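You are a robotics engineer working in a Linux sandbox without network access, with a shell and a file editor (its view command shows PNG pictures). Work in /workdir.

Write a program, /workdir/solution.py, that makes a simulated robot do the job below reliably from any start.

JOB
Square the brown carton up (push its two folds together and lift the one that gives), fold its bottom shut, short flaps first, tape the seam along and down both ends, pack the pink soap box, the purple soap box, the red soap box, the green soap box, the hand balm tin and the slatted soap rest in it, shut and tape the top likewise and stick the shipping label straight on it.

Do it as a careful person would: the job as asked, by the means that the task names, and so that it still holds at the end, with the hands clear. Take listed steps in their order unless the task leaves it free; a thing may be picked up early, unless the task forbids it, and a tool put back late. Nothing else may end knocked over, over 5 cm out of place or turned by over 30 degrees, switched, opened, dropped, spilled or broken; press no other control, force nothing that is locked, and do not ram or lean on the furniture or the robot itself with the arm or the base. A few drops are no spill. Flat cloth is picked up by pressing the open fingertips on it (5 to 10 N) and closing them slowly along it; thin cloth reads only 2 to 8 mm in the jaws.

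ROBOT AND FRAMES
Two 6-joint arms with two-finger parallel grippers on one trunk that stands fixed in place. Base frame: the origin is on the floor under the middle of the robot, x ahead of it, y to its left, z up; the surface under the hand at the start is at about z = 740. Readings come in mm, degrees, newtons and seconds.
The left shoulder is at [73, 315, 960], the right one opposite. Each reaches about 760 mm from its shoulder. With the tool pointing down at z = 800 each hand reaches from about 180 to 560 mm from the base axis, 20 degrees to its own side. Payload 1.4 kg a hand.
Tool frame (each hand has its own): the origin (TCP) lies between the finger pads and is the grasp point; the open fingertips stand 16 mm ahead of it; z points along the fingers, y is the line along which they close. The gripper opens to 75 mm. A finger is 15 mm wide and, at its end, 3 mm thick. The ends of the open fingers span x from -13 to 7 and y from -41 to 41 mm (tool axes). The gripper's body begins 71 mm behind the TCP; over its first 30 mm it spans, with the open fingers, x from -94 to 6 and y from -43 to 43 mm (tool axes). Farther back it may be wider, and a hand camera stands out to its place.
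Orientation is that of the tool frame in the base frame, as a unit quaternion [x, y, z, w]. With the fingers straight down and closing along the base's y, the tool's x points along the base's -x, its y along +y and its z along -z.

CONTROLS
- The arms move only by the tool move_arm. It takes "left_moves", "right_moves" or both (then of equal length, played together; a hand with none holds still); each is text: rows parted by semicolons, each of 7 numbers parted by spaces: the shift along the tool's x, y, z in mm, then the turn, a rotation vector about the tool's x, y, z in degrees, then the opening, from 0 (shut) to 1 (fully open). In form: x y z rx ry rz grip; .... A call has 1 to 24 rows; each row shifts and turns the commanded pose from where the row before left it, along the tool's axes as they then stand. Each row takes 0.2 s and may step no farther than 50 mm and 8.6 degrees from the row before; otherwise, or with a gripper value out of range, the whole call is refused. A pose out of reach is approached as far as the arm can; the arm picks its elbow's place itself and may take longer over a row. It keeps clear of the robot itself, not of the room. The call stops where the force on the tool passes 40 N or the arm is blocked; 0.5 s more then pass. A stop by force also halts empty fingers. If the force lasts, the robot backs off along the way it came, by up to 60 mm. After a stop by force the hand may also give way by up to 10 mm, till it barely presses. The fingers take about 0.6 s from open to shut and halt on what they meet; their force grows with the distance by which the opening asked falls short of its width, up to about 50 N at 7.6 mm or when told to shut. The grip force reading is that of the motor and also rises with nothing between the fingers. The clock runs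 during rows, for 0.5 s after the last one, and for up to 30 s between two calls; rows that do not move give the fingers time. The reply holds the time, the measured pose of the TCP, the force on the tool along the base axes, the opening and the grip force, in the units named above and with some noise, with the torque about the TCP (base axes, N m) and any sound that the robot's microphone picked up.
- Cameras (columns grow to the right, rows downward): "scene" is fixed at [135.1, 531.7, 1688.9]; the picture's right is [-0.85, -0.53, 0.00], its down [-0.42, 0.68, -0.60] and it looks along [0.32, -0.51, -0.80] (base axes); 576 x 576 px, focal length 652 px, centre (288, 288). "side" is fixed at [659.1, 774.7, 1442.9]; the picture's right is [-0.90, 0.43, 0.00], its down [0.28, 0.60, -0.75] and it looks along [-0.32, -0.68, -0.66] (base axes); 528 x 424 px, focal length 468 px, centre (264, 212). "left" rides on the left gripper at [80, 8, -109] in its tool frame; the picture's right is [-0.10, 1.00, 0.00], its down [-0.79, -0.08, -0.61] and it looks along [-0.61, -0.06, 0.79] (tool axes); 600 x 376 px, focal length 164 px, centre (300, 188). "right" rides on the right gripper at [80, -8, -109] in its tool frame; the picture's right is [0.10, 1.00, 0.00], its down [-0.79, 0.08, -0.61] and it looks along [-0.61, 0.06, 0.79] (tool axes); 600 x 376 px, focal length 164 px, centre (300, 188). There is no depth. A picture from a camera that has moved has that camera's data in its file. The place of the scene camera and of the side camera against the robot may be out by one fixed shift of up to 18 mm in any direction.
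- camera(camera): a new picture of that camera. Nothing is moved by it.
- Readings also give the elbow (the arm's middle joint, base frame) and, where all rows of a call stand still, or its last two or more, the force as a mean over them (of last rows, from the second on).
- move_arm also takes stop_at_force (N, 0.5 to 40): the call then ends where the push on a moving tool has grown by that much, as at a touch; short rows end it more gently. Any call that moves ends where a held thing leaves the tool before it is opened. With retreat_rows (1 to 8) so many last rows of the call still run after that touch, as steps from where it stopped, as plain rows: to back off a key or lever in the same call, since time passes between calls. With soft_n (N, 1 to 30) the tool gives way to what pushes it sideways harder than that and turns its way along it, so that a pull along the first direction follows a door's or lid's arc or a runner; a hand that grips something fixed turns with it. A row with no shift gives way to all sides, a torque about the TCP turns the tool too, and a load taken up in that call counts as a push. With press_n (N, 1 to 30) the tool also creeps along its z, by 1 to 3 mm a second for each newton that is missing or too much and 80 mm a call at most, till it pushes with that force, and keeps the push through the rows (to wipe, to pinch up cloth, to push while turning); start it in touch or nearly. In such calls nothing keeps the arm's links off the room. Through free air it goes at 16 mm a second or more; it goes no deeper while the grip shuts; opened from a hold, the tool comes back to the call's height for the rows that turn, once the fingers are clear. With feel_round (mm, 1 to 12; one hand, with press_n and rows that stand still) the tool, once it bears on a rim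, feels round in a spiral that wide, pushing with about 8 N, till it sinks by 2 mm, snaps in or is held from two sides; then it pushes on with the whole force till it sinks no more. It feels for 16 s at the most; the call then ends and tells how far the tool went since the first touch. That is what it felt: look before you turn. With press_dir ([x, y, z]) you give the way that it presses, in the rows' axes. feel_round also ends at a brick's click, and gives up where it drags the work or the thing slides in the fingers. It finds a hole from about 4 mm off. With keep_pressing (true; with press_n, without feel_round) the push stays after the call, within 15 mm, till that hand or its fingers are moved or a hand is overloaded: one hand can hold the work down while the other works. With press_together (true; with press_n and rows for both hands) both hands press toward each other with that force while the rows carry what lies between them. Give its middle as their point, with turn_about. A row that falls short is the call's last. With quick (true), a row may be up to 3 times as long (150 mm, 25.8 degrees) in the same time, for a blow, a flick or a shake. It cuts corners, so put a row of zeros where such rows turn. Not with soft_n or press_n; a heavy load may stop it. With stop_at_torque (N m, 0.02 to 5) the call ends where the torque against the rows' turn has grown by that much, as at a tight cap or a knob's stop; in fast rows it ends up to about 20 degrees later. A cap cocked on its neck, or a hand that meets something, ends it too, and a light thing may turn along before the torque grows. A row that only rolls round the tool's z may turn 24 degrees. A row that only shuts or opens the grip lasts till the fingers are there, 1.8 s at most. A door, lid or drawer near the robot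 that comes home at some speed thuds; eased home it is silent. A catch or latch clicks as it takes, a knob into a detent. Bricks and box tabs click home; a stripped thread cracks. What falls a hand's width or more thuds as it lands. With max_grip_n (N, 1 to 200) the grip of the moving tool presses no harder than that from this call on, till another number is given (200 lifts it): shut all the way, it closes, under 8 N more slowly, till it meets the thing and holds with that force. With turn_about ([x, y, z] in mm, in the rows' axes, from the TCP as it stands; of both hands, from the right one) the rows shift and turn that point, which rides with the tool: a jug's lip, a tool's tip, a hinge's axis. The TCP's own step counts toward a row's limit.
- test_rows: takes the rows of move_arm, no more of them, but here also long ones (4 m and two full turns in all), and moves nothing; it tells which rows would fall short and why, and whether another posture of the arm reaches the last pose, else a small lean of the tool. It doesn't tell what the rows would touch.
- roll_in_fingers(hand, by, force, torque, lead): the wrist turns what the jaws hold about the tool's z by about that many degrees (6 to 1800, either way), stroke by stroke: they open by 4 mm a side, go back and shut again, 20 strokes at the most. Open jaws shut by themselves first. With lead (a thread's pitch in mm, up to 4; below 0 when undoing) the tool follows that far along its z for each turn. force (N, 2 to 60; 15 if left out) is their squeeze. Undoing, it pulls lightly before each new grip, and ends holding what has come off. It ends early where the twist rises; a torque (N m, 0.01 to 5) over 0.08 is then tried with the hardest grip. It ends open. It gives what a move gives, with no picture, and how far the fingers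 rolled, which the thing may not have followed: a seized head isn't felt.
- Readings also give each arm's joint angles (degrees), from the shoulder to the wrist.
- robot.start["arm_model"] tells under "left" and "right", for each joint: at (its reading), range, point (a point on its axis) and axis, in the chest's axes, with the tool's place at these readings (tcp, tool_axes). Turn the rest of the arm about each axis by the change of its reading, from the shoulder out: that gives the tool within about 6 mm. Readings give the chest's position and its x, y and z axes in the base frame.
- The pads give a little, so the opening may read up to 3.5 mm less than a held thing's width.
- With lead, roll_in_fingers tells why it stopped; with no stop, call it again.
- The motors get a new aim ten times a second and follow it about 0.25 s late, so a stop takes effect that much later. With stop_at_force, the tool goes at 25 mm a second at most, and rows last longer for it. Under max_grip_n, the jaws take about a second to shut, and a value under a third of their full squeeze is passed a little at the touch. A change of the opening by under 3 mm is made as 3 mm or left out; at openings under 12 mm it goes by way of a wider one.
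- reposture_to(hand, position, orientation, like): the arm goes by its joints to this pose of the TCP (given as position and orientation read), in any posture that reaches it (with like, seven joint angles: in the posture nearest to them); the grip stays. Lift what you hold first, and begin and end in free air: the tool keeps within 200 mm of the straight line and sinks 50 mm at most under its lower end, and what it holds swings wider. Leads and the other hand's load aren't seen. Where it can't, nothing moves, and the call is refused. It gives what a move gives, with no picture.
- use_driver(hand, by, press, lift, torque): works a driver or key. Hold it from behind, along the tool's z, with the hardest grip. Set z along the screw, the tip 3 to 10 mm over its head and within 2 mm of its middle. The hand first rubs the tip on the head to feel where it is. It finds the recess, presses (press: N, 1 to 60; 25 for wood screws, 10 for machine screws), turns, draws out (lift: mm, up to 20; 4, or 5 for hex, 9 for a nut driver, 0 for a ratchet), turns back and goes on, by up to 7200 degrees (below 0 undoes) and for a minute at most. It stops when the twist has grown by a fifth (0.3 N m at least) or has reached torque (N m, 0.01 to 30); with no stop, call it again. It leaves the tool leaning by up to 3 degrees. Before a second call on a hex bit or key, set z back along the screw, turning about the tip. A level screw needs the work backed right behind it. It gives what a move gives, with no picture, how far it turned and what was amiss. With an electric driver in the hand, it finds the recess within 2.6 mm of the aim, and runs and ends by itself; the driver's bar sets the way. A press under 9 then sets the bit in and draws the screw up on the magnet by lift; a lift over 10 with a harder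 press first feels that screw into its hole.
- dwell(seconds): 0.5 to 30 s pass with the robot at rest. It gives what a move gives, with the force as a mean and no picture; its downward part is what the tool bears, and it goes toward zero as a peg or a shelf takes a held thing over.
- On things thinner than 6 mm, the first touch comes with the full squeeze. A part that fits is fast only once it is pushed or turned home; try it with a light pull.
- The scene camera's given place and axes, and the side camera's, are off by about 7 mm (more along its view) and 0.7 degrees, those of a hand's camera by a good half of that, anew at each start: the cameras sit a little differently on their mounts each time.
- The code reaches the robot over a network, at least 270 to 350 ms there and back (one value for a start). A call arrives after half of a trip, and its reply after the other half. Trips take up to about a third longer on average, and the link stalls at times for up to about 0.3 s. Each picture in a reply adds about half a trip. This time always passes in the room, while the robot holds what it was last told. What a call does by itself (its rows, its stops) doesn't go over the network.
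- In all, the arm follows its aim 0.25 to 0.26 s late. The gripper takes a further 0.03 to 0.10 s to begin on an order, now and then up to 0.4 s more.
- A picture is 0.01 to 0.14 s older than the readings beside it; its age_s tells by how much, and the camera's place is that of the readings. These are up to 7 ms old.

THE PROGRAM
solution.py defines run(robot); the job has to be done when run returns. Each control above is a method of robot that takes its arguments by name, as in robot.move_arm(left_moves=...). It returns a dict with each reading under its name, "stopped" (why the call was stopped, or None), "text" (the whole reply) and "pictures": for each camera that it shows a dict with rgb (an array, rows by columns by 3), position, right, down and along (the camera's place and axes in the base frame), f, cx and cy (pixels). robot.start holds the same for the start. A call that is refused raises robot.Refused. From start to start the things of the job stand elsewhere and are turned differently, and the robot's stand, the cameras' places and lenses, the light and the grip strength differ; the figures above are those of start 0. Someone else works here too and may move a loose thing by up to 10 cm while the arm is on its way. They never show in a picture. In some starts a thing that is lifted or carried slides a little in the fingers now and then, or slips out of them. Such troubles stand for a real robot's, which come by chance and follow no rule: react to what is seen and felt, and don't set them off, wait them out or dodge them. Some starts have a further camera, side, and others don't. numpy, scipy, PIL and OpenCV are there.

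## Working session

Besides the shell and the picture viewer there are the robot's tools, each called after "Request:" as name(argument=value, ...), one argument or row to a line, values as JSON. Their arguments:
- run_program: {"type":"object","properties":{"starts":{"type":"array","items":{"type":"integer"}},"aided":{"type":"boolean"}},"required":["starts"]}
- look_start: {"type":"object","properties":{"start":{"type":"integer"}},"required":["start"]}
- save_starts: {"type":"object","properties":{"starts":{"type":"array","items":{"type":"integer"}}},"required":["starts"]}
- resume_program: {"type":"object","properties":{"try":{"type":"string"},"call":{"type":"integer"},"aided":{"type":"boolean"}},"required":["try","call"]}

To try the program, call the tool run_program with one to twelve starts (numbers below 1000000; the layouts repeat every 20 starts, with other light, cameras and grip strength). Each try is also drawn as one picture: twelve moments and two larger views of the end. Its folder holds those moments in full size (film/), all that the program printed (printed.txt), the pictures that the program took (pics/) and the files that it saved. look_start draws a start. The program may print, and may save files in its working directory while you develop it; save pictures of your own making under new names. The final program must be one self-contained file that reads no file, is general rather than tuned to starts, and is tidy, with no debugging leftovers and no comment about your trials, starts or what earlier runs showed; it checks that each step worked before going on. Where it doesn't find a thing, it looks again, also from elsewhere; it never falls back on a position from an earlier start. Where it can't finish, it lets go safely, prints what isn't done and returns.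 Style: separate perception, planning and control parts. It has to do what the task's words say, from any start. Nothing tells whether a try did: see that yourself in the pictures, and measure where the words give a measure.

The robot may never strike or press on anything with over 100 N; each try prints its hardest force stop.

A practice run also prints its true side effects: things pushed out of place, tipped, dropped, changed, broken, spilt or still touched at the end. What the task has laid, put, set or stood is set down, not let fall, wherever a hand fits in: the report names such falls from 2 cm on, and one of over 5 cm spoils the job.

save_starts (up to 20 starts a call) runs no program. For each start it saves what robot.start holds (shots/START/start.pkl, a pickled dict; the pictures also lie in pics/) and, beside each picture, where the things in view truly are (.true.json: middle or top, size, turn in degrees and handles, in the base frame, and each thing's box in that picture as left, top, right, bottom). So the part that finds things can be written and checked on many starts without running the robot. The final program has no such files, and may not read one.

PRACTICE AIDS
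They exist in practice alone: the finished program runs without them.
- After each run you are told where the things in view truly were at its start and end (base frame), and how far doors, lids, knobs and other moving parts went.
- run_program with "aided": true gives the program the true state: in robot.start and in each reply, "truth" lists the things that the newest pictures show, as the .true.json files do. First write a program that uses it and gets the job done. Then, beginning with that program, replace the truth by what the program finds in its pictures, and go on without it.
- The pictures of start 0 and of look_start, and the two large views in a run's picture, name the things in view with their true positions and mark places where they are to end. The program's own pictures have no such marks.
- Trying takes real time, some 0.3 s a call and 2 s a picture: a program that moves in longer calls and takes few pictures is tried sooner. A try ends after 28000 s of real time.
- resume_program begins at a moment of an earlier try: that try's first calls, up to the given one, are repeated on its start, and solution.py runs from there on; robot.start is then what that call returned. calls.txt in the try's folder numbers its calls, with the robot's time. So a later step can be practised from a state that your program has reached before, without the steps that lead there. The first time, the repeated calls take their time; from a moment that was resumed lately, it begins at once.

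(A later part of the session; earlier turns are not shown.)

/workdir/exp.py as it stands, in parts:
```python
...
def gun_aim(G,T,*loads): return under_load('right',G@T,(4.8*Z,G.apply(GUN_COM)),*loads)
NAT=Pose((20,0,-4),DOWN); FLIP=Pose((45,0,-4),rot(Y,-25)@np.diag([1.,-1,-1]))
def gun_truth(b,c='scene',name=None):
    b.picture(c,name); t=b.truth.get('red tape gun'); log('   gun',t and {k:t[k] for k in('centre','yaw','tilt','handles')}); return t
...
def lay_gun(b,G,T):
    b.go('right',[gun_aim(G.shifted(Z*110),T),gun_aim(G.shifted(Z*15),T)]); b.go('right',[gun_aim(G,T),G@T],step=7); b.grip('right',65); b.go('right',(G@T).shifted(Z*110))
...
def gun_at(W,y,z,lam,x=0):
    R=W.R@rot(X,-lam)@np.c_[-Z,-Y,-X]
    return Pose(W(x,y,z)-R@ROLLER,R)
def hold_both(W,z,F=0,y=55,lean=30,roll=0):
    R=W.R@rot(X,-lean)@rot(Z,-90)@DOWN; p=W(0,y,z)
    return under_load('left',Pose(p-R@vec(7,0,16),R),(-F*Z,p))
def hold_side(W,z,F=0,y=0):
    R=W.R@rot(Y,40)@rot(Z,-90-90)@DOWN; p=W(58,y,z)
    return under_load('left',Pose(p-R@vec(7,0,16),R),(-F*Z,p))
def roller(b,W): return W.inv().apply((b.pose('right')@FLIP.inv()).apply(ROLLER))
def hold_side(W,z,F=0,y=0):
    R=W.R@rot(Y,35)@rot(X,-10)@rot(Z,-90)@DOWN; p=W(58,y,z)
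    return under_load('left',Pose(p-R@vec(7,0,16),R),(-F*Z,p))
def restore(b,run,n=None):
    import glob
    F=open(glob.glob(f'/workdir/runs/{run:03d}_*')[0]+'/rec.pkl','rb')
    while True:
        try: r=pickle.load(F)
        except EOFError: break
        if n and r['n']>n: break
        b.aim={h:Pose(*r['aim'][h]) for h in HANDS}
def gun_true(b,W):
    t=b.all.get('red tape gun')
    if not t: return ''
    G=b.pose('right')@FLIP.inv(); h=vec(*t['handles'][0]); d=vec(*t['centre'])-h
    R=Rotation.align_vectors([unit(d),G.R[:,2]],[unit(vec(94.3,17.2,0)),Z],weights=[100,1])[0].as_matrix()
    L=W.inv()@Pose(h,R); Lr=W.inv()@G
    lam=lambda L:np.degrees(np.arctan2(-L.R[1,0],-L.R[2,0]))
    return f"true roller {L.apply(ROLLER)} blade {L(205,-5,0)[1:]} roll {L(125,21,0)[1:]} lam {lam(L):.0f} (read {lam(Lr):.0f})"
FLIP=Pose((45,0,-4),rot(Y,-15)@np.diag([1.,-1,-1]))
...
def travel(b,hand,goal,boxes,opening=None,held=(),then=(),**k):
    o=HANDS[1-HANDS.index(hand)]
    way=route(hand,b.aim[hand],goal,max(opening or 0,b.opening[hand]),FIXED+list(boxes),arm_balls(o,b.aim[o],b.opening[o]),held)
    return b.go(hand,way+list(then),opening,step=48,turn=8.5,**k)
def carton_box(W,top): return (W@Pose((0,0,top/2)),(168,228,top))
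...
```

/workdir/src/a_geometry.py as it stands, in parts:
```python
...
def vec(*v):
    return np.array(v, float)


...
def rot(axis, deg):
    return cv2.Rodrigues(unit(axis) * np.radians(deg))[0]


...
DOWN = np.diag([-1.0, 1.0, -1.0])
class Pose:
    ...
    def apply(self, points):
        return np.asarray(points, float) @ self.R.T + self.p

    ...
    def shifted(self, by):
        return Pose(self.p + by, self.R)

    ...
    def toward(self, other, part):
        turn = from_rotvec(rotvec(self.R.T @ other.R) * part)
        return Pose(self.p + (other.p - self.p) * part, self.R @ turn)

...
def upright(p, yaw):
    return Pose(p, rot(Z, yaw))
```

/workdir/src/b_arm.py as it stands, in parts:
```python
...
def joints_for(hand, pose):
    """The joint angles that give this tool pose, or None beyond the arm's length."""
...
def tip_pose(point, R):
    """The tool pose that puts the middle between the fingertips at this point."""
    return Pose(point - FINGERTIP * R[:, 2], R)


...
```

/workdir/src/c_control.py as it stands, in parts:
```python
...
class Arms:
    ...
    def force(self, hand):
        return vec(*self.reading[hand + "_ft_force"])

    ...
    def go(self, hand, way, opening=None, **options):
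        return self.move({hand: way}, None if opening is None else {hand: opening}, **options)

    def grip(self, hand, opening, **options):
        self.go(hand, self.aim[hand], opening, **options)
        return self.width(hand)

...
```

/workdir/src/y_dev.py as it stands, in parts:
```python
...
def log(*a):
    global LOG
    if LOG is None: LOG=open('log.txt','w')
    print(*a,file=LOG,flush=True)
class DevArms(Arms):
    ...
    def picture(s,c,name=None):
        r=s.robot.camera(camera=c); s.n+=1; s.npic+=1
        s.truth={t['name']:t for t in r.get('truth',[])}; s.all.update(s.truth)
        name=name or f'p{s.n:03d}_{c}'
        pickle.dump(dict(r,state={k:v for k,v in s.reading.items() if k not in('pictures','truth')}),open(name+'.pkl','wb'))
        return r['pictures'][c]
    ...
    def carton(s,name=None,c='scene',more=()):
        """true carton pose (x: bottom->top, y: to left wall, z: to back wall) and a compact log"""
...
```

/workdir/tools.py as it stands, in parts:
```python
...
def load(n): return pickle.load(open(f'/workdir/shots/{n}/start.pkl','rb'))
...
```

```bash
cd /workdir; ./lg | cut -c1-220; cat lg sh; for r in 042 043 047; do echo "--- $r"; sed -n '/^def run/,$p' runs/${r}_start3/solution.py; done
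```

```text
/workdir/runs/057_start3
 route left trials 6 short 0 ends -6 26
goal 25 meas [24.7 73.4 24.3 72.1] [0. 0. 0.] [0. 0. 0.]
 [5] carton p=[426.9 -26.7 792.3] yaw=65.3 th=-90 roll=0 res=1 BBF=90 BTF=22 FBF=90 FTF=26 LTF=84 RTF=84
goal 35 meas [31.7 71.9 33.4 71.3] [ 0.4 0.4 -1.4] [ 0.1 0.8 -0.4]
 [7] carton p=[426.9 -26.7 792.3] yaw=65.3 th=-90 roll=0 res=1 BBF=90 BTF=26 FBF=90 FTF=27 LTF=84 RTF=84
goal 45 meas [45.4 72. 44.3 72.7] [-1.5 -2.9 -3.3] [ 0.8 3.5 -0.6]
 [9] carton p=[426.9 -26.7 792.3] yaw=65.3 th=-90 roll=0 res=1 BBF=90 BTF=40 FBF=90 FTF=45 LTF=87 RTF=87
goal 57 meas [56.2 51.2 57.9 53.6] [-1.8 -2.9 -2.9] [ 1.3 4.4 -1.5]
 [11] carton p=[426.9 -26.7 792.3] yaw=65.3 th=-90 roll=0 res=1 BBF=90 BTF=56 FBF=90 FTF=57 LTF=88 RTF=88
goal 70 meas [69.3 51.2 71.1 53.6] [-2.6 -4.1 -3.2] [ 1.3 4.1 -1.6]
 [13] carton p=[426.9 -27. 792.3] yaw=65.3 th=-90 roll=0 res=1 BBF=90 BTF=73 FBF=90 FTF=72 LTF=89 RTF=89
goal 83 meas [82.5 56.3 83.7 56.9] [-3.7 -5.6 -4. ] [ 1.5 4.4 -1.6]
 [15] carton p=[426.9 -27. 792.3] yaw=65.3 th=-90 roll=0 res=1 BBF=90 BTF=88 FBF=90 FTF=85 LTF=90 RTF=90
goal 94 meas [89.4 58.1 88.2 59.4] [-4.1 -4.2 -5.4] [ 0.8 3.7 -1.8]
 [17] carton p=[426.9 -26.9 792.3] yaw=65.3 th=-90 roll=0 res=1 BBF=90 BTF=90 FBF=90 FTF=90 LTF=90 RTF=90
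[ 2.5 8.3 15.9] [ -8.1 -10.3 21.7]
 [20] carton c p=[427. -26.6 792.3] yaw=65.4 th=-90 roll=-0 res=1 BBF=90 BTF=51 FBF=90 FTF=51 LTF=87 LW=90 RTF=87
 [29] carton h p=[426.9 -26.6 792.3] yaw=65.4 th=-90 roll=0 res=1 BTF=90 FTF=85 LBF=90 LTF=90 LW=90 RTF=90
 [33] carton g3 p=[426.9 -26.5 792.3] yaw=65.5 th=-90 roll=0 res=0 BTF=90 FTF=90 LBF=90 LTF=90 LW=90 RTF=90
read [ -0.1 -155.9 63.6] true roller [ 0.8 -153.3 55.9] blade [-181. 82.2] roll [-208.9 161.5] lam -1 (read 0)
#!/bin/bash
d=$(ls -d /workdir/runs/* | tail -1); [ -n "$1" ] && d=$(ls -d /workdir/runs/$(printf %03d $1)_*)
echo $d; sed 's/ q=[^]]*]//; s/  */ /g' $d/log.txt | cut -c1-240
#!/usr/bin/env python3
import sys,glob
sys.path.insert(0,'/workdir')
from tools import *
n=int(sorted(glob.glob('/workdir/runs/*'))[-1].split('/')[-1][:3])
a=sys.argv[1:]
kw=dict(x.split('=') for x in a if '=' in x); names=[x for x in a if '=' not in x]
sheet(int(kw.get('run',n)),names,int(kw.get('c',4)),float(kw.get('s',.8)),box=eval(kw['box']) if 'box' in kw else None)
--- 042
def run(robot):
    b=DevArms(robot); b.verbose=False; restore(b,41); b.opening={'left':35,'right':0}
    W=upright((418.5,-31,740),70); top=185
    def GA(y,z,lam,fy=0,fz=0):
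        G=gun_at(W,y,z+7,lam); return gun_aim(G,FLIP,(W.R@vec(0,fy,fz),G.apply(ROLLER)))
    def st(n,*more):
        b.picture('scene',n); log(f'[{b.n}]',n,'read',roller(b,W),'F',W.R.T@b.force('right'),gun_true(b,W),b.all.get('brown carton',{}).get('centre'))
        for c in more: b.picture(c,n+c[0])
    st('t0','left','right','side')
    b.go('right',GA(-127.5,top-55,0),step=8); st('t1')
    b.go('right',GA(-127.5,top-55,0,6.5),step=8); st('t2','right')
    b.go('right',[GA(-127.5,top-15,0,5,2),GA(-127.5,top-3,0,2.5,2)],step=8); st('t3')
    b.go('right',[GA(-126,top+8,0,1.2,2),GA(-120,top+18,0,1,2)],step=8); st('t4')
    b.go('right',[GA(-112,top+16,0,1,0),GA(-105,top+14,0,1.5,-5)],step=8); st('t5','left','right')
    b.go('right',GA(-30,top+14,3,1.5,-8),step=10); st('t6','left','right')
    b.go('left',[hold_both(W,top),hold_both(W,top+30)],step=15)
    b.go('left',[hold_side(W,top+30,y=30)],0); b.go('left',[hold_side(W,top,y=30),hold_side(W,top,22,y=30)],step=10); st('t7')
    b.go('right',GA(100,top+14,42,1.5,-8),step=12); st('t8','right')
    b.go('right',[GA(113,top+14,46,1.5,-5),GA(124,top+9,48,1,-3)],step=8); st('t9')
    b.go('right',[GA(129,top,48,0,-2),GA(128,top-10,48,-2,-2)],step=8); st('ta')
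    b.go('right',GA(127.5,top-35,48,-4,-2),step=10); st('tb')
    b.go('right',GA(127.5,top-62,48,-4,-2),step=10); st('tc','right','side')
--- 043
def run(robot):
    b=DevArms(robot); b.verbose=False; restore(b,42,28); b.opening={'left':0,'right':0}
    W=upright((417,-32.5,740),70.3); top=185
    def GA(y,z,lam,fy=0,fz=0):
        G=gun_at(W,y,z+7,lam); return gun_aim(G,FLIP,(W.R@vec(0,fy,fz),G.apply(ROLLER)))
    def st(n,*more):
        b.picture('scene',n); log(f'[{b.n}]',n,'read',roller(b,W),'F',W.R.T@b.force('right'),gun_true(b,W),b.all.get('brown carton',{}).get('centre'))
        for c in more: b.picture(c,n+c[0])
    b.go('right',[GA(125,top+14,42,1.5,-5)],step=8); st('t9')
    b.go('right',[GA(145,top+10,42,1,-3)],step=8); st('ta')
    b.go('right',[GA(150,top-10,44,0,-2)],step=8); st('tb')
    b.go('right',GA(140,top-20,45,-4,-2),step=8); st('tc')
    b.go('right',GA(140,top-45,46,-5,-2),step=8); st('td')
    b.go('right',GA(140,top-70,46,-5,-2),step=8); st('te','side')
--- 047
def run(robot):
    b=DevArms(robot); b.verbose=False; restore(b,43); b.opening={'left':0,'right':0}
    W=upright((417,-32.5,740),70.3); top=185
    def GA(y,z,lam,fy=0,fz=0,x=0):
        G=gun_at(W,y,z+7,lam,x); return gun_aim(G,FLIP,(W.R@vec(0,fy,fz),G.apply(ROLLER)))
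    b.go('right',GA(138,top-60,46,-4),step=8); b.go('right',GA(138,top-60,34,-4),step=8,turn=4)
    b.go('right',[GA(175,top-55,25),GA(170,top-20,10,x=-190)]); 
    b.go('left',[hold_side(W,top,y=30),hold_side(W,top+60,y=30,),hold_side(W,top+60,y=30).shifted(vec(-80,120,0))])
    G1=upright((354,-282,780),-85)
    up=gun_at(W,0,top-20,0,x=-230); mid=G1.shifted(Z*170).toward(up,.4)
    b.go('right',[gun_aim(G,FLIP) for G in (up,mid,G1.shifted(Z*170))],step=30)
    lay_gun(b,G1,FLIP); gun_truth(b,name='g1')
    b.go('right',tip_pose(vec(330,-260,1000),DOWN)); C=b.carton('a'); W=stand(C) if C else W
    quarter(b,W,125,113.4,0,upright((400,0,740),75))
```

View /workdir/runs/057_start3/film.png

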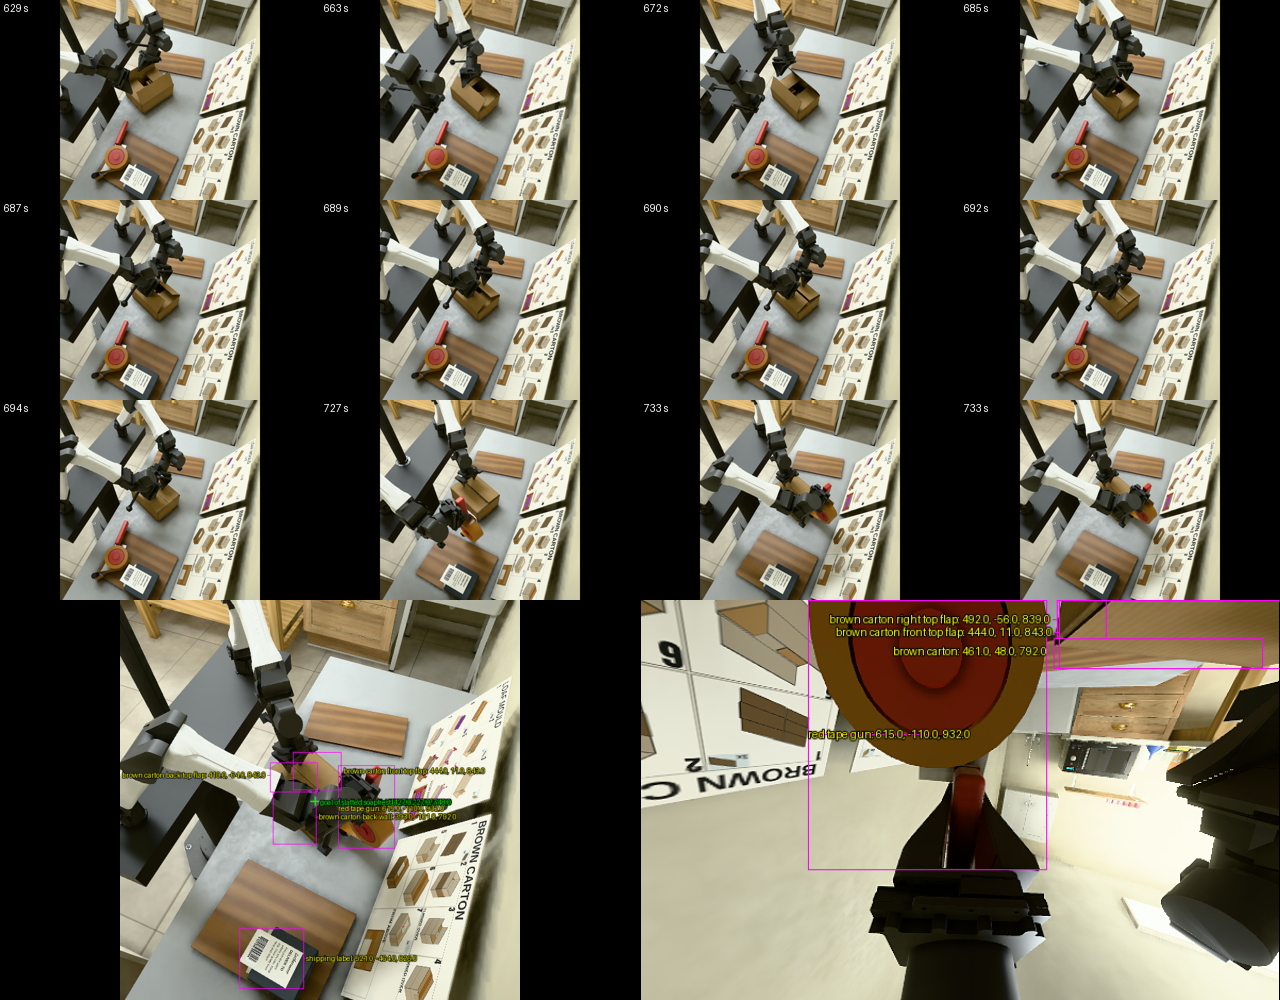

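```bash
cd /workdir
cat dry.py; cat > exp0.py <<'EOF'
def run(robot):
    b=DevArms(robot); b.verbose=False; restore(b,57); b.opening={'left':35,'right':0}
    W=upright((426.9,-26.5,740),65.4); top=108
    def GA(y,z,lam,fy=0,fz=0,x=0):
        G=gun_at(W,y,z+7,lam,x); return gun_aim(G,FLIP,(W.R@vec(0,fy,fz),G.apply(ROLLER)))
    def st(n,*more):
        b.picture('scene',n); log(f'[{b.n}]',n,'read',roller(b,W),'F',W.R.T@b.force('right'),gun_true(b,W),b.all.get('brown carton',{}).get('centre'))
        for c in more: b.picture(c,n+c[0])
    st('t0','left')
    b.go('right',GA(-127.5,top-55,0),step=8); st('t1')
    b.go('right',GA(-127.5,top-55,0,6.5),step=8); st('t2')
    b.go('right',[GA(-127.5,top-15,0,5,2),GA(-127.5,top-3,0,2.5,2)],step=8); st('t3')
    b.go('right',[GA(-126,top+8,0,1.2,2),GA(-120,top+18,0,1,2)],step=8); st('t4')
    b.go('right',[GA(-112,top+16,0,1,0),GA(-105,top+14,0,1.5,-5)],step=8); st('t5','left')
    b.go('right',GA(-30,top+14,3,1.5,-8),step=10); st('t6','left')
    b.go('left',[hold_both(W,top),hold_both(W,top+30)],step=15)
    b.go('left',[hold_side(W,top+30,y=30)],0); b.go('left',[hold_side(W,top,y=30),hold_side(W,top,22,y=30)],step=10); st('t7')
    b.go('right',GA(100,top+14,42,1.5,-8),step=12); st('t8')
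    b.go('right',[GA(125,top+14,42,1.5,-5)],step=8); st('t9')
    b.go('right',[GA(145,top+10,42,1,-3)],step=8); st('ta')
    b.go('right',[GA(150,top-10,44,0,-2)],step=8); st('tb')
    b.go('right',GA(140,top-20,45,-4,-2),step=8); st('tc')
    b.go('right',GA(140,top-45,46,-5,-2),step=8); st('td')
    b.go('right',GA(140,top-70,46,-5,-2),step=8); st('te','side')
    b.go('right',GA(138,top-60,46,-4),step=8); b.go('right',GA(138,top-60,34,-4),step=8,turn=4); st('tf')
    b.go('right',[GA(175,top-55,25),GA(170,top+10,10,x=-190)]); st('tg')
    b.go('left',[hold_side(W,top,y=30),hold_side(W,top+60,y=30,),hold_side(W,top+60,y=30).shifted(vec(-80,120,40))]); b.picture('left','l0')
    G1=upright((354,-282,780),-85)
    up=gun_at(W,0,top+20,0,x=-230); mid=G1.shifted(Z*170).toward(up,.4)
    b.go('right',[gun_aim(G,FLIP) for G in (up,mid,G1.shifted(Z*170))],step=30)
    lay_gun(b,G1,FLIP); t=gun_truth(b,name='g1'); b.picture('right','g1r')
    b.go('right',tip_pose(vec(330,-260,1000),DOWN)); C=b.carton('a',more=('side',)); gun_truth(b,name='g2')
EOF
cat lib1.py exp0.py > exp.py; ./mk; python3 dry.py 57 | tail -5
```

```text
"""dry run of solution.py: python3 dry.py RUN [CALL]  (perfect arms, no contacts)"""
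import sys,os,pickle,glob,numpy as np
sys.path.insert(0,'/workdir')
from scipy.spatial.transform import Rotation as Rot
import tools
def recs(run):
    F=open(glob.glob(f'/workdir/runs/{int(run):03d}_*')[0]+'/rec.pkl','rb'); o=[]
    while True:
        try: o.append(pickle.load(F))
        except EOFError: return o
class Fake:
    class Refused(Exception): pass
    def __init__(s,st): s.start=dict({k:v for k,v in st.items() if k not in('n','aim')},text='',stopped=None); s.r=dict(s.start); s.trace=[]
    def move_arm(s,left_moves=None,right_moves=None,**k):
        r=dict(s.r); rows={}
        for h,m in(('left',left_moves),('right',right_moves)):
            if m: rows[h]=[np.array(x.split(),float) for x in m.split(';')]
        for i in range(len(next(iter(rows.values())))):
            for h in rows:
                v=rows[h][i]; R=Rot.from_quat(r[h+'_orientation'])
                r[h+'_position']=r[h+'_position']+R.apply(v[:3]); r[h+'_orientation']=(R*Rot.from_rotvec(np.radians(v[3:6]))).as_quat(); r[h+'_gripper_width']=v[6]*75
            r['time_s']=round(r['time_s']+.2,1); s.trace.append(dict(r))
        s.r=r; return r
    def dwell(s,seconds): return s.r
    def camera(s,camera): return {'pictures':{camera:None}}
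if __name__=='__main__':
    R=recs(sys.argv[1]); st=R[-1] if len(sys.argv)<3 else [r for r in R if r['n']<=int(sys.argv[2])][-1]
    os.makedirs('/workdir/tmp/dry',exist_ok=True); os.chdir('/workdir/tmp/dry')
    G={}; exec(open('/workdir/solution.py').read(),G); f=Fake(st); G['run'](f)
    for l in open('log.txt'):
        if not l.startswith(('[','   TEXT')) and 'carton' not in l: print(l.rstrip())
    gaps=[];mm=[]
    for r in f.trace:
        P={h:G['Pose'](r[h+'_position'],Rot.from_quat(r[h+'_orientation']).as_matrix()) for h in('left','right')}
        B={h:G['arm_balls'](h,P[h],r[h+'_gripper_width']) for h in P}
        gaps.append((round(G['ball_gap'](B['left'],B['right'])),r['time_s'])); mm.append((round(min(G['joint_margin'](h,P[h]) for h in P)),r['time_s']))
    print('min arm gap',min(gaps),'min joint margin',min(mm),'time',r['time_s'])
   gun None
   gun None
min arm gap (20, 741.8) min joint margin (-3, 767.0) time 767.0
```

```bash
cd /workdir; sed -i "s/tip_pose(vec(330,-260,1000),DOWN)/tip_pose(vec(330,-260,1000),rot(Y,-15)@DOWN)/" exp0.py; cat lib1.py exp0.py > exp.py; ./mk; python3 dry.py 57 | tail -1
```

```text
min arm gap (20, 741.8) min joint margin (12, 760.0) time 767.2
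```

Request:
resume_program(
  try="057_start3",
  call=435,
  aided=true,
)

```text
start 3: the program ran to its end; ended at 805 s after 53 calls; force stops 0; side effects: none; picture: runs/058_start3/film.png
truly, at the start (base frame, mm): pink soap box middle [342.0, 325.0, 766.0], turned -79.0 degrees; brown carton inside top [344.0, 58.0, 823.0], turned -88.0 degrees; purple soap box middle [355.0, 236.0, 766.0], turned -81.0 degrees; red soap box middle [454.0, 340.0, 766.0], turned -83.0 degrees; green soap box middle [467.0, 251.0, 766.0], turned -85.0 degrees; hand balm tin middle [553.0, 356.0, 763.0], turned -82.0 degrees; slatted soap rest middle [581.0, 267.0, 760.0], turned 8.0 degrees; shipping label middle [521.0, -464.0, 826.0], turned -95.0 degrees; brown carton back bottom flap middle [302.0, -103.0, 751.0], turned to 0.0 degrees (shut 90.0, open 0.0); brown carton back wall middle [394.0, -100.0, 751.0], turned to 178.0 degrees (shut 90.0, open 0.0); brown carton front bottom flap middle [297.0, 57.0, 742.0], turned to 0.0 degrees (shut 90.0, open 0.0); brown carton left bottom flap middle [300.0, 87.0, 748.0], turned to 0.0 degrees (shut 90.0, open 0.0); brown carton right wall middle [395.0, -130.0, 745.0], turned to 2.0 degrees (shut 90.0, open 0.0); order board middle [460.0, 296.0, 745.0], turned -82.0 degrees; brown carton left wall middle [388.0, 90.0, 748.0], turned to 2.0 degrees (shut 90.0, open 0.0); brown carton back top flap middle [485.0, -97.0, 751.0], turned to 0.0 degrees (shut 90.0, open 0.0)
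truly, at the end (base frame, mm): brown carton middle [461.0, 48.0, 792.0], turned -25.0 degrees; shipping label middle [521.0, -464.0, 826.0], turned -95.0 degrees; brown carton left top flap middle [362.0, 3.0, 839.0], turned to 90.0 degrees (shut 90.0, open 0.0); brown carton front top flap middle [444.0, 11.0, 843.0], turned to 90.3 degrees (shut 90.0, open 0.0); brown carton left wall middle [325.0, 20.0, 792.0], turned to 89.9 degrees (shut 90.0, open 0.0); brown carton back top flap middle [410.0, -64.0, 843.0], turned to 90.2 degrees (shut 90.0, open 0.0); order board middle [460.0, 296.0, 745.0], turned -82.0 degrees; red tape gun middle [381.0, -374.0, 780.0], turned -84.0 degrees; brown carton back wall middle [393.0, -101.0, 792.0], turned to 90.1 degrees (shut 90.0, open 0.0); brown carton right top flap middle [492.0, -56.0, 839.0], turned to 90.0 degrees (shut 90.0, open 0.0); packing tool board middle [492.0, -399.0, 745.0], turned -95.0 degrees; brown carton right wall middle [529.0, -74.0, 792.0], turned to 89.9 degrees (shut 90.0, open 0.0); label feeder middle [547.0, -466.0, 788.0], turned -95.0 degrees
truly, parts that move: brown carton back bottom flap turns from 90 (shut) to 0 (open) degrees: 0 at the start, 0 to 0 on the way, 0 at the end; brown carton back wall turns from 90 (shut) to 0 (open) degrees: 178 at the start, 90.1 to 178 on the way, 90.1 at the end; brown carton front bottom flap turns from 90 (shut) to 0 (open) degrees: 0 at the start, 0 to 90 on the way, 90 at the end; brown carton left bottom flap turns from 90 (shut) to 0 (open) degrees: 0 at the start, 0 to 89.7 on the way, 89.7 at the end; brown carton right wall turns from 90 (shut) to 0 (open) degrees: 2 at the start, 2 to 89.9 on the way, 89.9 at the end; brown carton left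 wall turns from 90 (shut) to 0 (open) degrees: 2 at the start, 2 to 89.9 on the way, 89.9 at the end; brown carton back top flap turns from 90 (shut) to 0 (open) degrees: 0 at the start, 0 to 90.3 on the way, 90.2 at the end; brown carton left top flap turns from 90 (shut) to 0 (open) degrees: 84 at the start, 84 to 90 on the way, 90 at the end
```

```bash
cd /workdir; ./lg | cut -c1-200; ./sh a asi l0 g1r c=2 s=1.2
```

```text
/workdir/runs/058_start3
[1] t0 read [ -0. -155.9 63.7] F [-1.1 2.4 -4.3] true roller [ 1.1 -153.3 54.9] blade [-180.9 81.2] roll [-208.9 160.5] lam -1 (read 0) [461.0, 48.0, 792.0]
[4] t1 read [ 0.3 -127.8 61.1] F [ 1.9 -3.7 -3.8] true roller [ -0.6 -128.6 51.9] blade [-156.3 78.2] roll [-184.3 157.5] lam -1 (read 0) [461.0, 48.0, 792.0]
 TEXT[5] ['heard: rip']
[6] t2 read [ 1. -120.4 61.7] F [-0.8 -5.4 -3.5] true roller [ -1.4 -128.1 52.8] blade [-155.7 79.2] roll [-183.6 158.6] lam -1 (read -1) [461.0, 48.0, 792.0]
 TEXT[7] ['heard: snap, rip']
[8] t3 read [ 1.8 -120.3 119.1] F [-1.8 0.7 -3.9] true roller [ 0.8 -124.1 110.4] blade [-152.1 136.4] roll [-181.2 215.3] lam -2 (read -1) [461.0, 48.0, 792.0]
[10] t4 read [ 2.4 -111.4 139.5] F [ 1.2 -1.9 -4.1] true roller [ 2.4 -113.3 130.6] blade [-141.4 156.4] roll [-170.8 235.2] lam -2 (read -1) [461.0, 48.0, 792.0]
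 TEXT[11] ['heard: rip']
[12] t5 read [ -4.6 -90.4 127.3] F [-0.3 -0.3 1. ] true roller [ -6.3 -93. 119.6] blade [-121.6 144.8] roll [-152.6 223. ] lam -4 (read -2) [461.0, 48.0, 792.0]
 TEXT[14] ['heard: rip']
[15] t6 read [ -1. -20.8 127.8] F [ 1.1 -2.9 3.5] true roller [ -3.7 -27.4 119.3] blade [-53.8 147. ] roll [-77.9 227.5] lam 1 (read 1) [461.0, 48.0, 792.0]
[20] t7 read [ -1.1 -19.4 127.8] F [ 0.6 -0.5 4.7] true roller [ -3.9 -24.8 119.6] blade [-51.4 147. ] roll [-76.3 227.3] lam 1 (read 1) [461.0, 48.0, 792.0]
 TEXT[21] ['heard: rip, rip, rip, rip']
[22] t8 read [ 1.3 108.5 126.3] F [-0.1 0.2 5.4] true roller [ -2. 88.1 119.2] blade [ 87.5 157.3] roll [124.5 232.9] lam 44 (read 41) [461.0, 48.0, 792.0]
 TEXT[23] ['heard: rip']
[24] t9 read [ -1.1 142.9 117.6] F [-3.1 -0.3 -4.9] true roller [ -9.6 126.6 103.7] blade [124.1 141.8] roll [157.4 219. ] lam 41 (read 38) [461.0, 48.0, 792.0]
[26] ta read [ -3.4 160. 112.2] F [ 2.3 0.6 -2.7] true roller [ -7.7 139. 103.5] blade [137.6 141.6] roll [173.1 217.8] lam 43 (read 39) [461.0, 48.0, 792.0]
[28] tb read [ -4.1 155.6 97.7] F [-0.6 -1.1 -2.9] true roller [ -8.3 134.6 90.5] blade [135.6 128.7] roll [176. 202.5] lam 47 (read 43) [461.0, 48.0, 792.0]
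 TEXT[29] ['heard: rip']
[30] tc read [ -4. 143.9 88.9] F [-2. 3.2 -4.3] true roller [ -4.9 127. 81.2] blade [128.6 119.4] roll [169.7 192.7] lam 47 (read 44) [461.0, 48.0, 792.0]
 TEXT[31] ['heard: rip']
[32] td read [ -3.6 144.8 65. ] F [-1. 4.4 -1.6] true roller [ -5. 127.7 57.5] blade [129.5 95.7] roll [171.4 168.6] lam 48 (read 45) [461.0, 48.0, 792.0]
 TEXT[33] ['heard: snap, rip']
[34] te read [ -3.1 144.7 39. ] F [ 0.3 6. -1.3] true roller [ -4.9 127.7 31.5] blade [129.5 69.7] roll [171.4 142.6] lam 48 (read 45) [461.0, 48.0, 792.0]
 TEXT[36] ['heard: rip']
 TEXT[37] ['heard: snap']
[38] tf read [ 7.3 144. 59.5] F [ 1.2 7. -3.4] true roller [ 1.8 129.4 48.3] blade [123.4 86. ] roll [149.2 166.1] lam 36 (read 33) [461.0, 48.0, 792.0]
[40] tg read [-188.5 169.9 126.4] F [ 0.9 0.9 -6.7] true roller [-193.9 162.1 115. ] blade [140.1 146.2] roll [128.1 229.4] lam 10 (read 10) [461.0, 48.0, 792.0]
 gun {'centre': [381.0, -374.0, 780.0], 'yaw': -84.0, 'tilt': 0, 'handles': [[353.0, -283.0, 780.0]]}
 [52] carton a p=[427. -26.6 792.3] yaw=65.4 th=-90 roll=-0 res=1 BTF=90 FTF=90 LTF=90 LW=90 RTF=90
 gun {'centre': [381.0, -374.0, 780.0], 'yaw': -84.0, 'tilt': 0, 'handles': [[353.0, -283.0, 780.0]]}
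```

View /workdir/tmp/a.png

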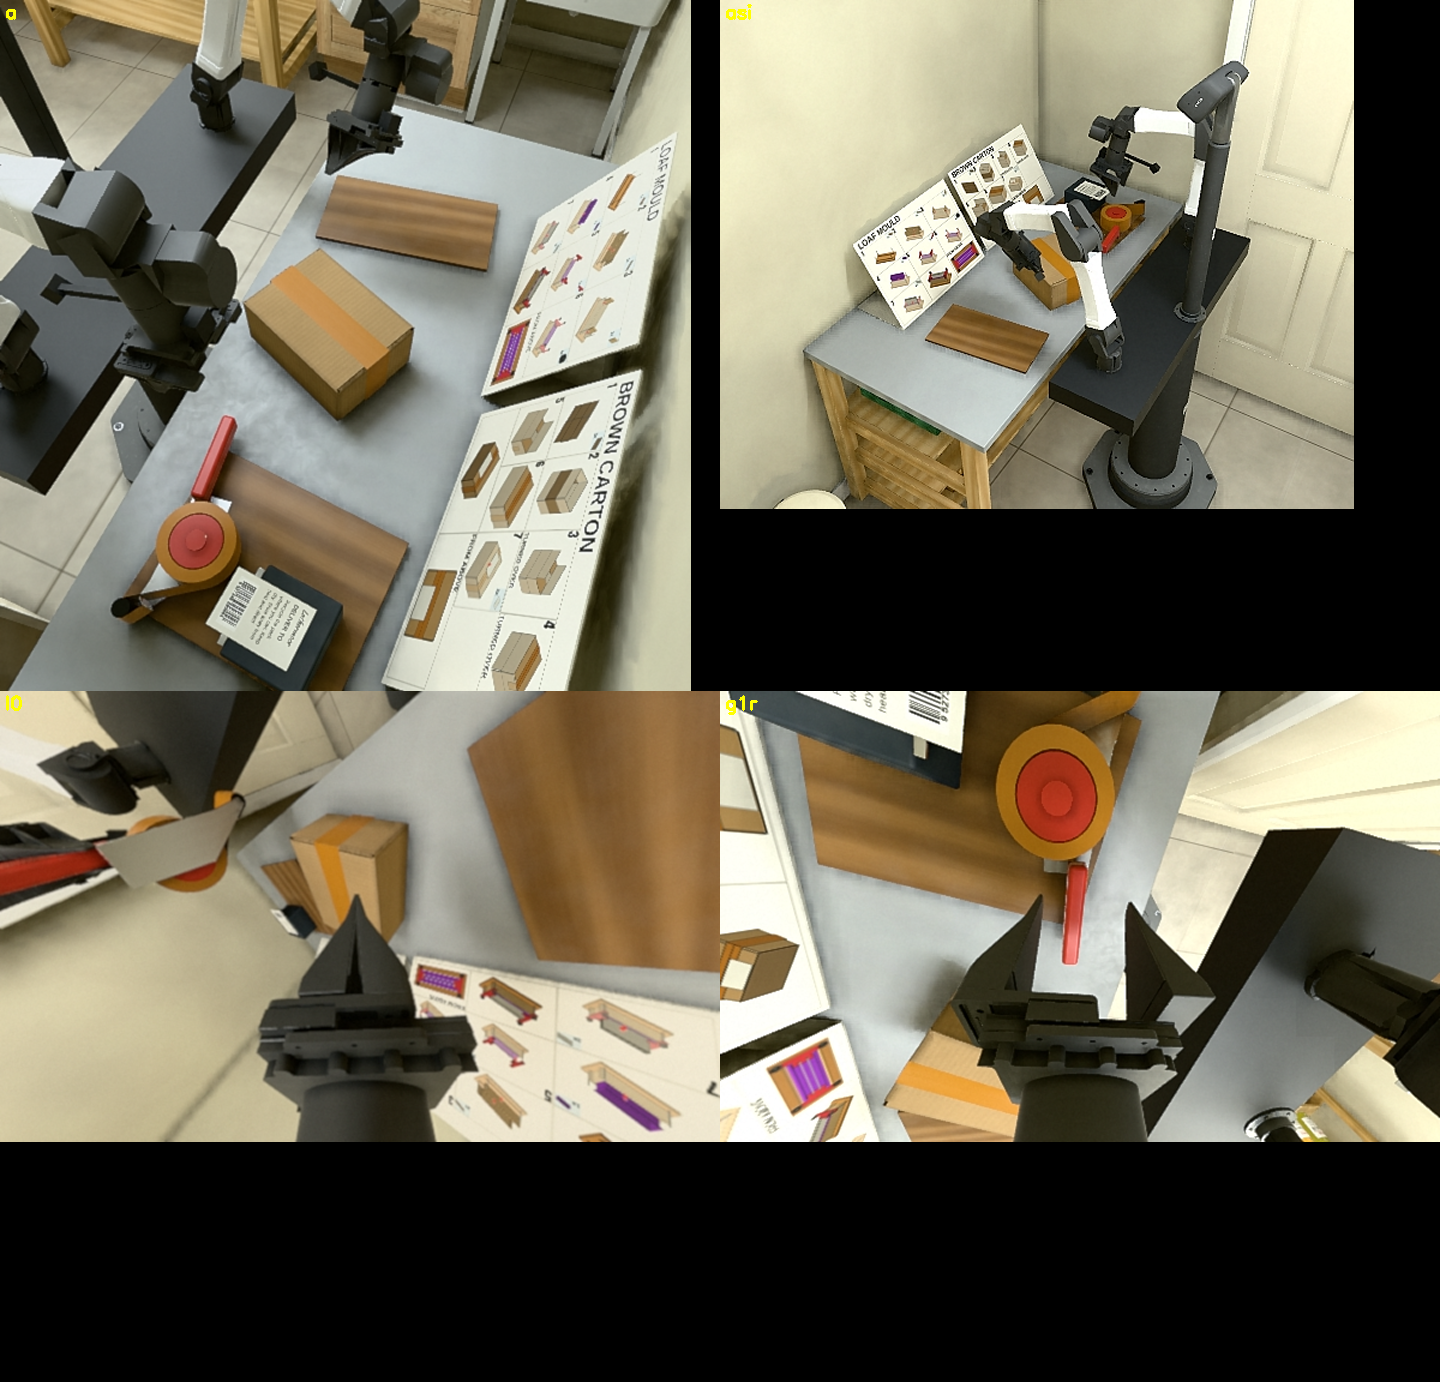

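```bash
cd /workdir; cat tools.py | sed -n 1,200p; ls runs/058_start3 runs/058_start3/film; cat runs/058_start3/printed.txt
```

```text
import pickle, json, numpy as np, cv2
from PIL import Image
def load(n): return pickle.load(open(f'/workdir/shots/{n}/start.pkl','rb'))
def truth(n):
    d={}
    import glob
    for f in glob.glob(f'/workdir/shots/{n}/pics/*.true.json'):
        for t in json.load(open(f))['things']: d[t['name']]=t
    return d
def crop(img,box,s,out=None):
    if isinstance(img,str): img=np.array(Image.open(img).convert('RGB'))
    c=img[box[1]:box[3],box[0]:box[2]]
    c=cv2.resize(c,None,fx=s,fy=s,interpolation=cv2.INTER_CUBIC)
    if out: Image.fromarray(c).save(out)
    return c
def grid(imgs,cols,out=None):
    h=max(i.shape[0] for i in imgs); w=max(i.shape[1] for i in imgs)
    rows=(len(imgs)+cols-1)//cols
    G=np.zeros((rows*h,cols*w,3),np.uint8)
    for k,i in enumerate(imgs):
        G[(k//cols)*h:(k//cols)*h+i.shape[0],(k%cols)*w:(k%cols)*w+i.shape[1]]=i
    if out: Image.fromarray(G).save(out)
    return G
def pk(run,name):
    import glob
    d=glob.glob(f'/workdir/runs/{int(run):03d}_*')[0]
    return pickle.load(open(f'{d}/{name}.pkl','rb'))
def pic(run,name): return next(iter(pk(run,name)['pictures'].values()))
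def sheet(run,names,cols=3,s=1,out='/workdir/tmp/a.png',box=None):
    ims=[]
    for n in names:
        im=pic(run,n)['rgb']
        if box: im=im[box[1]:box[3],box[0]:box[2]]
        im=cv2.resize(im,None,fx=s,fy=s,interpolation=cv2.INTER_CUBIC).copy()
        cv2.putText(im,str(n),(5,18),0,0.6,(255,255,0),2); ims.append(im)
    grid(ims,cols,out)
def proj(pic,P):
    d=np.asarray(P,float)-np.array(pic['position']); z=d@np.array(pic['along'])
    return np.stack([pic['cx']+pic['f']*(d@np.array(pic['right']))/z,pic['cy']+pic['f']*(d@np.array(pic['down']))/z],-1)
def ortho(pic,z,x0,x1,y0,y1,s=1.0):
    """top view at height z: up = +x, left = +y"""
    xs=np.arange(x1,x0,-1/s); ys=np.arange(y1,y0,-1/s)
    P=np.stack([*np.meshgrid(xs,ys,indexing='ij'),np.full((len(xs),len(ys)),z)],-1)
    uv=proj(pic,P).astype(np.float32)-.5
    im=cv2.remap(pic['rgb'],uv[...,0],uv[...,1],cv2.INTER_CUBIC).copy()
    for x in range(int(np.ceil(x0/100))*100,x1,100): cv2.line(im,(0,int((x1-x)*s)),(8,int((x1-x)*s)),(0,255,255),1); cv2.putText(im,str(x),(10,int((x1-x)*s)+4),0,.4,(0,255,255),1)
    for y in range(int(np.ceil(y0/100))*100,y1,100): cv2.line(im,(int((y1-y)*s),0),(int((y1-y)*s),8),(0,255,255),1); cv2.putText(im,str(y),(int((y1-y)*s)-14,20),0,.4,(0,255,255),1)
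    return im
runs/058_start3:
a.pkl
asi.pkl
calls.txt
film
film.png
g1.pkl
g1r.pkl
g2.pkl
l0.pkl
log.txt
pics
printed.txt
rec.pkl
solution.py
t0.pkl
t0l.pkl
t1.pkl
t2.pkl
t3.pkl
t4.pkl
t5.pkl
t5l.pkl
t6.pkl
t6l.pkl
t7.pkl
t8.pkl
t9.pkl
ta.pkl
tb.pkl
tc.pkl
td.pkl
te.pkl
tes.pkl
tf.pkl
tg.pkl

runs/058_start3/film:
00_672s.png
01_733s.png
02_736s.png
03_742s.png
04_747s.png
05_758s.png
06_768s.png
07_772s.png
08_776s.png
09_784s.png
10_803s.png
11_805s.png
```

```bash
cd /workdir; python3 -c "
from tools import *
import cv2,pickle
def im(n):
    r=pickle.load(open(f'runs/058_start3/{n}.pkl','rb')); return list(r['pictures'].values())[0]['rgb']
a=cv2.resize(im('a')[200:360,195:355],None,fx=4,fy=4,interpolation=cv2.INTER_CUBIC)
b=cv2.resize(im('l0')[90:220,225:355],(640,640),interpolation=cv2.INTER_CUBIC)
cv2.imwrite('tmp/a.png',np.hstack([a,b])[...,::-1])"
```

```text
(no output)
```

View /workdir/tmp/a.png

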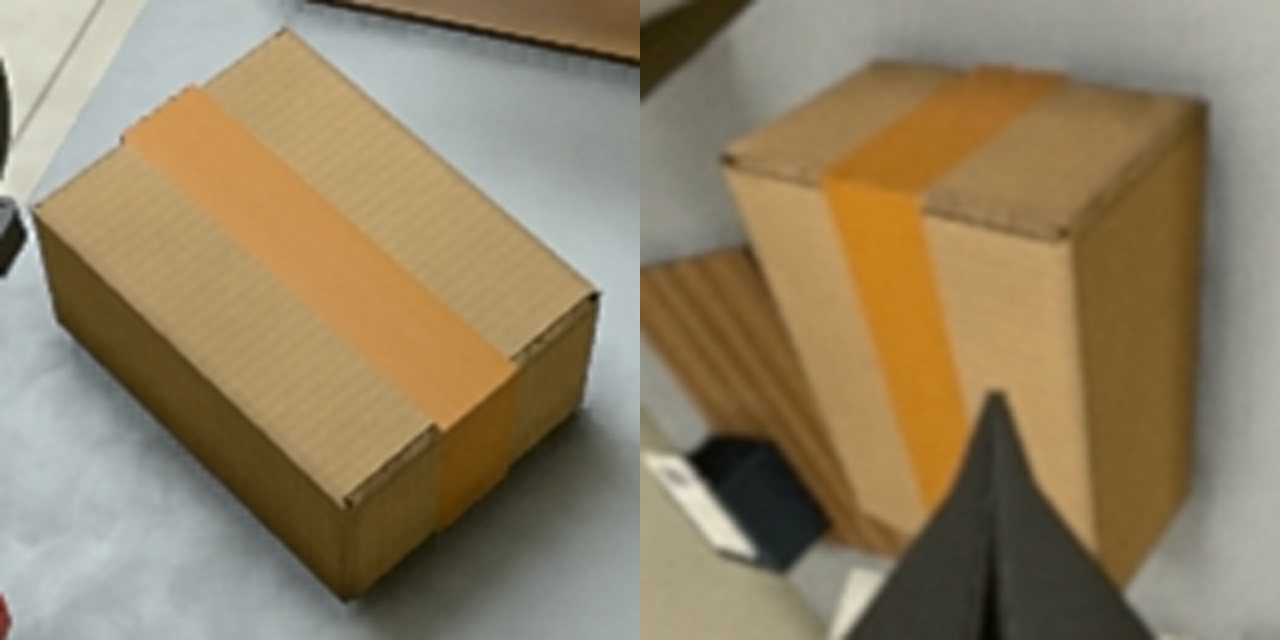

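```bash
cd /workdir
cat > exp0.py <<'EOF'
def run(robot):
    b=DevArms(robot); b.verbose=False; restore(b,57); b.opening={'left':35,'right':0}
    W=upright((426.9,-26.5,740),65.4); top=108
    def GA(y,z,lam,fy=0,fz=0,x=0):
        G=gun_at(W,y,z+7,lam,x); return gun_aim(G,FLIP,(W.R@vec(0,fy,fz),G.apply(ROLLER)))
    def st(n,*more):
        b.picture('scene',n); log(f'[{b.n}]',n,'read',roller(b,W),'F',W.R.T@b.force('right'),gun_true(b,W)[:32])
        for c in more: b.picture(c,n+c[0])
    b.go('right',GA(-150,top-42,0),step=8); b.go('right',GA(-127.5,top-42,0),step=8); st('t1')
    b.go('right',GA(-127.5,top-42,0,6.5),step=8); st('t2')
    for d in (38,33,28,23): b.go('right',GA(-127.5,top-d,0,6,2),step=8); log(d,roller(b,W))
    b.go('right',[GA(-127.5,top-15,0,5,2),GA(-127.5,top-3,0,2.5,2)],step=8); st('t3')
    b.go('right',[GA(-126,top+8,0,1.2,2),GA(-120,top+18,0,1,2)],step=8)
    b.go('right',[GA(-112,top+16,0,1,0),GA(-105,top+14,0,1.5,-5)],step=8)
    b.go('right',GA(-30,top+14,3,1.5,-8),step=10)
    b.go('left',[hold_both(W,top),hold_both(W,top+30)],step=15)
    b.go('left',[hold_side(W,top+30,y=30)],0); b.go('left',[hold_side(W,top,y=30),hold_side(W,top,22,y=30)],step=10)
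    b.go('right',GA(100,top+14,42,1.5,-8),step=12); st('t8')
    b.go('right',[GA(125,top+14,42,1.5,-5)],step=8); st('t9')
    b.go('right',[GA(140,top+10,42,1,-3)],step=8); st('ta')
    b.go('right',[GA(143,top-10,44,0,-2)],step=8); st('tb')
    b.go('right',GA(140,top-20,45,-4,-2),step=8); st('tc')
    for d in (30,38,44,50): b.go('right',GA(140,top-d,46,-5,-2),step=8); st(f'd{d}')
    b.go('right',GA(138,top-46,34,-4),step=8,turn=4); st('tf')
    b.go('right',[GA(175,top-45,25),GA(170,top+10,10,x=-190)]); st('tg')
    b.go('left',[hold_side(W,top,y=30),hold_side(W,top+60,y=30,),hold_side(W,top+60,y=30).shifted(vec(-80,120,40))]); b.picture('left','l0')
    G1=upright((354,-282,780),-85)
    up=gun_at(W,0,top+20,0,x=-230); mid=G1.shifted(Z*170).toward(up,.4)
    b.go('right',[gun_aim(G,FLIP) for G in (up,mid,G1.shifted(Z*170))],step=30)
    lay_gun(b,G1,FLIP); t=gun_truth(b,name='g1')
    G=upright(t['handles'][0],t['yaw']) if t else G1
    take=(G@NAT).shifted(Z*110); log(joints_for('right',take),joints_for('right',b.aim['right']))
    b.go('right',tip_pose(vec(330,-260,1000),rot(Y,-15)@DOWN)); C=b.carton('a',more=('side',))
    travel(b,'right',take,[carton_box(W,110)],65); b.picture('right','n0'); b.go('right',G@NAT,step=20); b.grip('right',0)
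    G0=upright((403,-332,780),-5)
    b.go('right',[gun_aim(G.shifted(Z*z),NAT) for z in (0,30,110)],step=25)
    b.go('right',[gun_aim(G.toward(G0,t).shifted(Z*110),NAT) for t in (.33,.66,1)],step=25)
    lay_gun(b,G0,NAT); gun_truth(b,name='g0'); b.picture('right','n1')
    b.go('right',tip_pose(vec(380,-440,950),rot(Y,-30)@DOWN)); b.picture('right','n2'); b.picture('scene','n3'); log(b.all.get('shipping label'),b.all.get('label feeder'))
EOF
cat lib1.py exp0.py > exp.py; ./mk; python3 dry.py 57 | tail -3
```

```text
   gun None
None None
min arm gap (20, 742.0) min joint margin (12, 759.0) time 778.0
```

Request:
resume_program(
  try="057_start3",
  call=435,
  aided=true,
)

```text
start 3: the program ran to its end; ended at 829 s after 65 calls; force stops 0; side effects: none; picture: runs/059_start3/film.png
truly, at the start (base frame, mm): pink soap box middle [342.0, 325.0, 766.0], turned -79.0 degrees; brown carton inside top [344.0, 58.0, 823.0], turned -88.0 degrees; purple soap box middle [355.0, 236.0, 766.0], turned -81.0 degrees; red soap box middle [454.0, 340.0, 766.0], turned -83.0 degrees; green soap box middle [467.0, 251.0, 766.0], turned -85.0 degrees; hand balm tin middle [553.0, 356.0, 763.0], turned -82.0 degrees; slatted soap rest middle [581.0, 267.0, 760.0], turned 8.0 degrees; shipping label middle [521.0, -464.0, 826.0], turned -95.0 degrees; brown carton back bottom flap middle [302.0, -103.0, 751.0], turned to 0.0 degrees (shut 90.0, open 0.0); brown carton back wall middle [394.0, -100.0, 751.0], turned to 178.0 degrees (shut 90.0, open 0.0); brown carton front bottom flap middle [297.0, 57.0, 742.0], turned to 0.0 degrees (shut 90.0, open 0.0); brown carton left bottom flap middle [300.0, 87.0, 748.0], turned to 0.0 degrees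 (shut 90.0, open 0.0); brown carton right wall middle [395.0, -130.0, 745.0], turned to 2.0 degrees (shut 90.0, open 0.0); order board middle [460.0, 296.0, 745.0], turned -82.0 degrees; brown carton left wall middle [388.0, 90.0, 748.0], turned to 2.0 degrees (shut 90.0, open 0.0); brown carton back top flap middle [485.0, -97.0, 751.0], turned to 0.0 degrees (shut 90.0, open 0.0)
truly, at the end (base frame, mm): brown carton middle [461.0, 48.0, 792.0], turned -25.0 degrees; shipping label middle [521.0, -464.0, 826.0], turned -95.0 degrees; brown carton left top flap middle [362.0, 3.0, 839.0], turned to 90.0 degrees (shut 90.0, open 0.0); brown carton front top flap middle [444.0, 11.0, 843.0], turned to 90.3 degrees (shut 90.0, open 0.0); brown carton left wall middle [325.0, 20.0, 792.0], turned to 89.9 degrees (shut 90.0, open 0.0); packing tool board middle [492.0, -399.0, 745.0], turned -95.0 degrees; label feeder middle [547.0, -466.0, 788.0], turned -95.0 degrees; brown carton back top flap middle [410.0, -64.0, 843.0], turned to 90.2 degrees (shut 90.0, open 0.0); red tape gun middle [508.0, -322.0, 780.0], turned -4.0 degrees; order board middle [460.0, 296.0, 745.0], turned -82.0 degrees; brown carton right top flap middle [492.0, -56.0, 839.0], turned to 90.0 degrees (shut 90.0, open 0.0); brown carton back wall middle [393.0, -101.0, 792.0], turned to 90.1 degrees (shut 90.0, open 0.0); brown carton back bottom flap middle [410.0, -64.0, 742.0], turned to 90.0 degrees (shut 90.0, open 0.0); brown carton right wall middle [529.0, -74.0, 792.0], turned to 89.9 degrees (shut 90.0, open 0.0)
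truly, parts that move: brown carton back bottom flap turns from 90 (shut) to 0 (open) degrees: 0 at the start, 0 to 90 on the way, 90 at the end; brown carton back wall turns from 90 (shut) to 0 (open) degrees: 178 at the start, 90.1 to 178 on the way, 90.1 at the end; brown carton front bottom flap turns from 90 (shut) to 0 (open) degrees: 0 at the start, 0 to 0 on the way, 0 at the end; brown carton left bottom flap turns from 90 (shut) to 0 (open) degrees: 0 at the start, 0 to 0 on the way, 0 at the end; brown carton right wall turns from 90 (shut) to 0 (open) degrees: 2 at the start, 2 to 89.9 on the way, 89.9 at the end; brown carton left wall turns from 90 (shut) to 0 (open) degrees: 2 at the start, 2 to 89.9 on the way, 89.9 at the end; brown carton back top flap turns from 90 (shut) to 0 (open) degrees: 0 at the start, 0 to 90.3 on the way, 90.2 at the end; brown carton left top flap turns from 90 (shut) to 0 (open) degrees: 90 at the start, 90 to 90 on the way, 90 at the end
```

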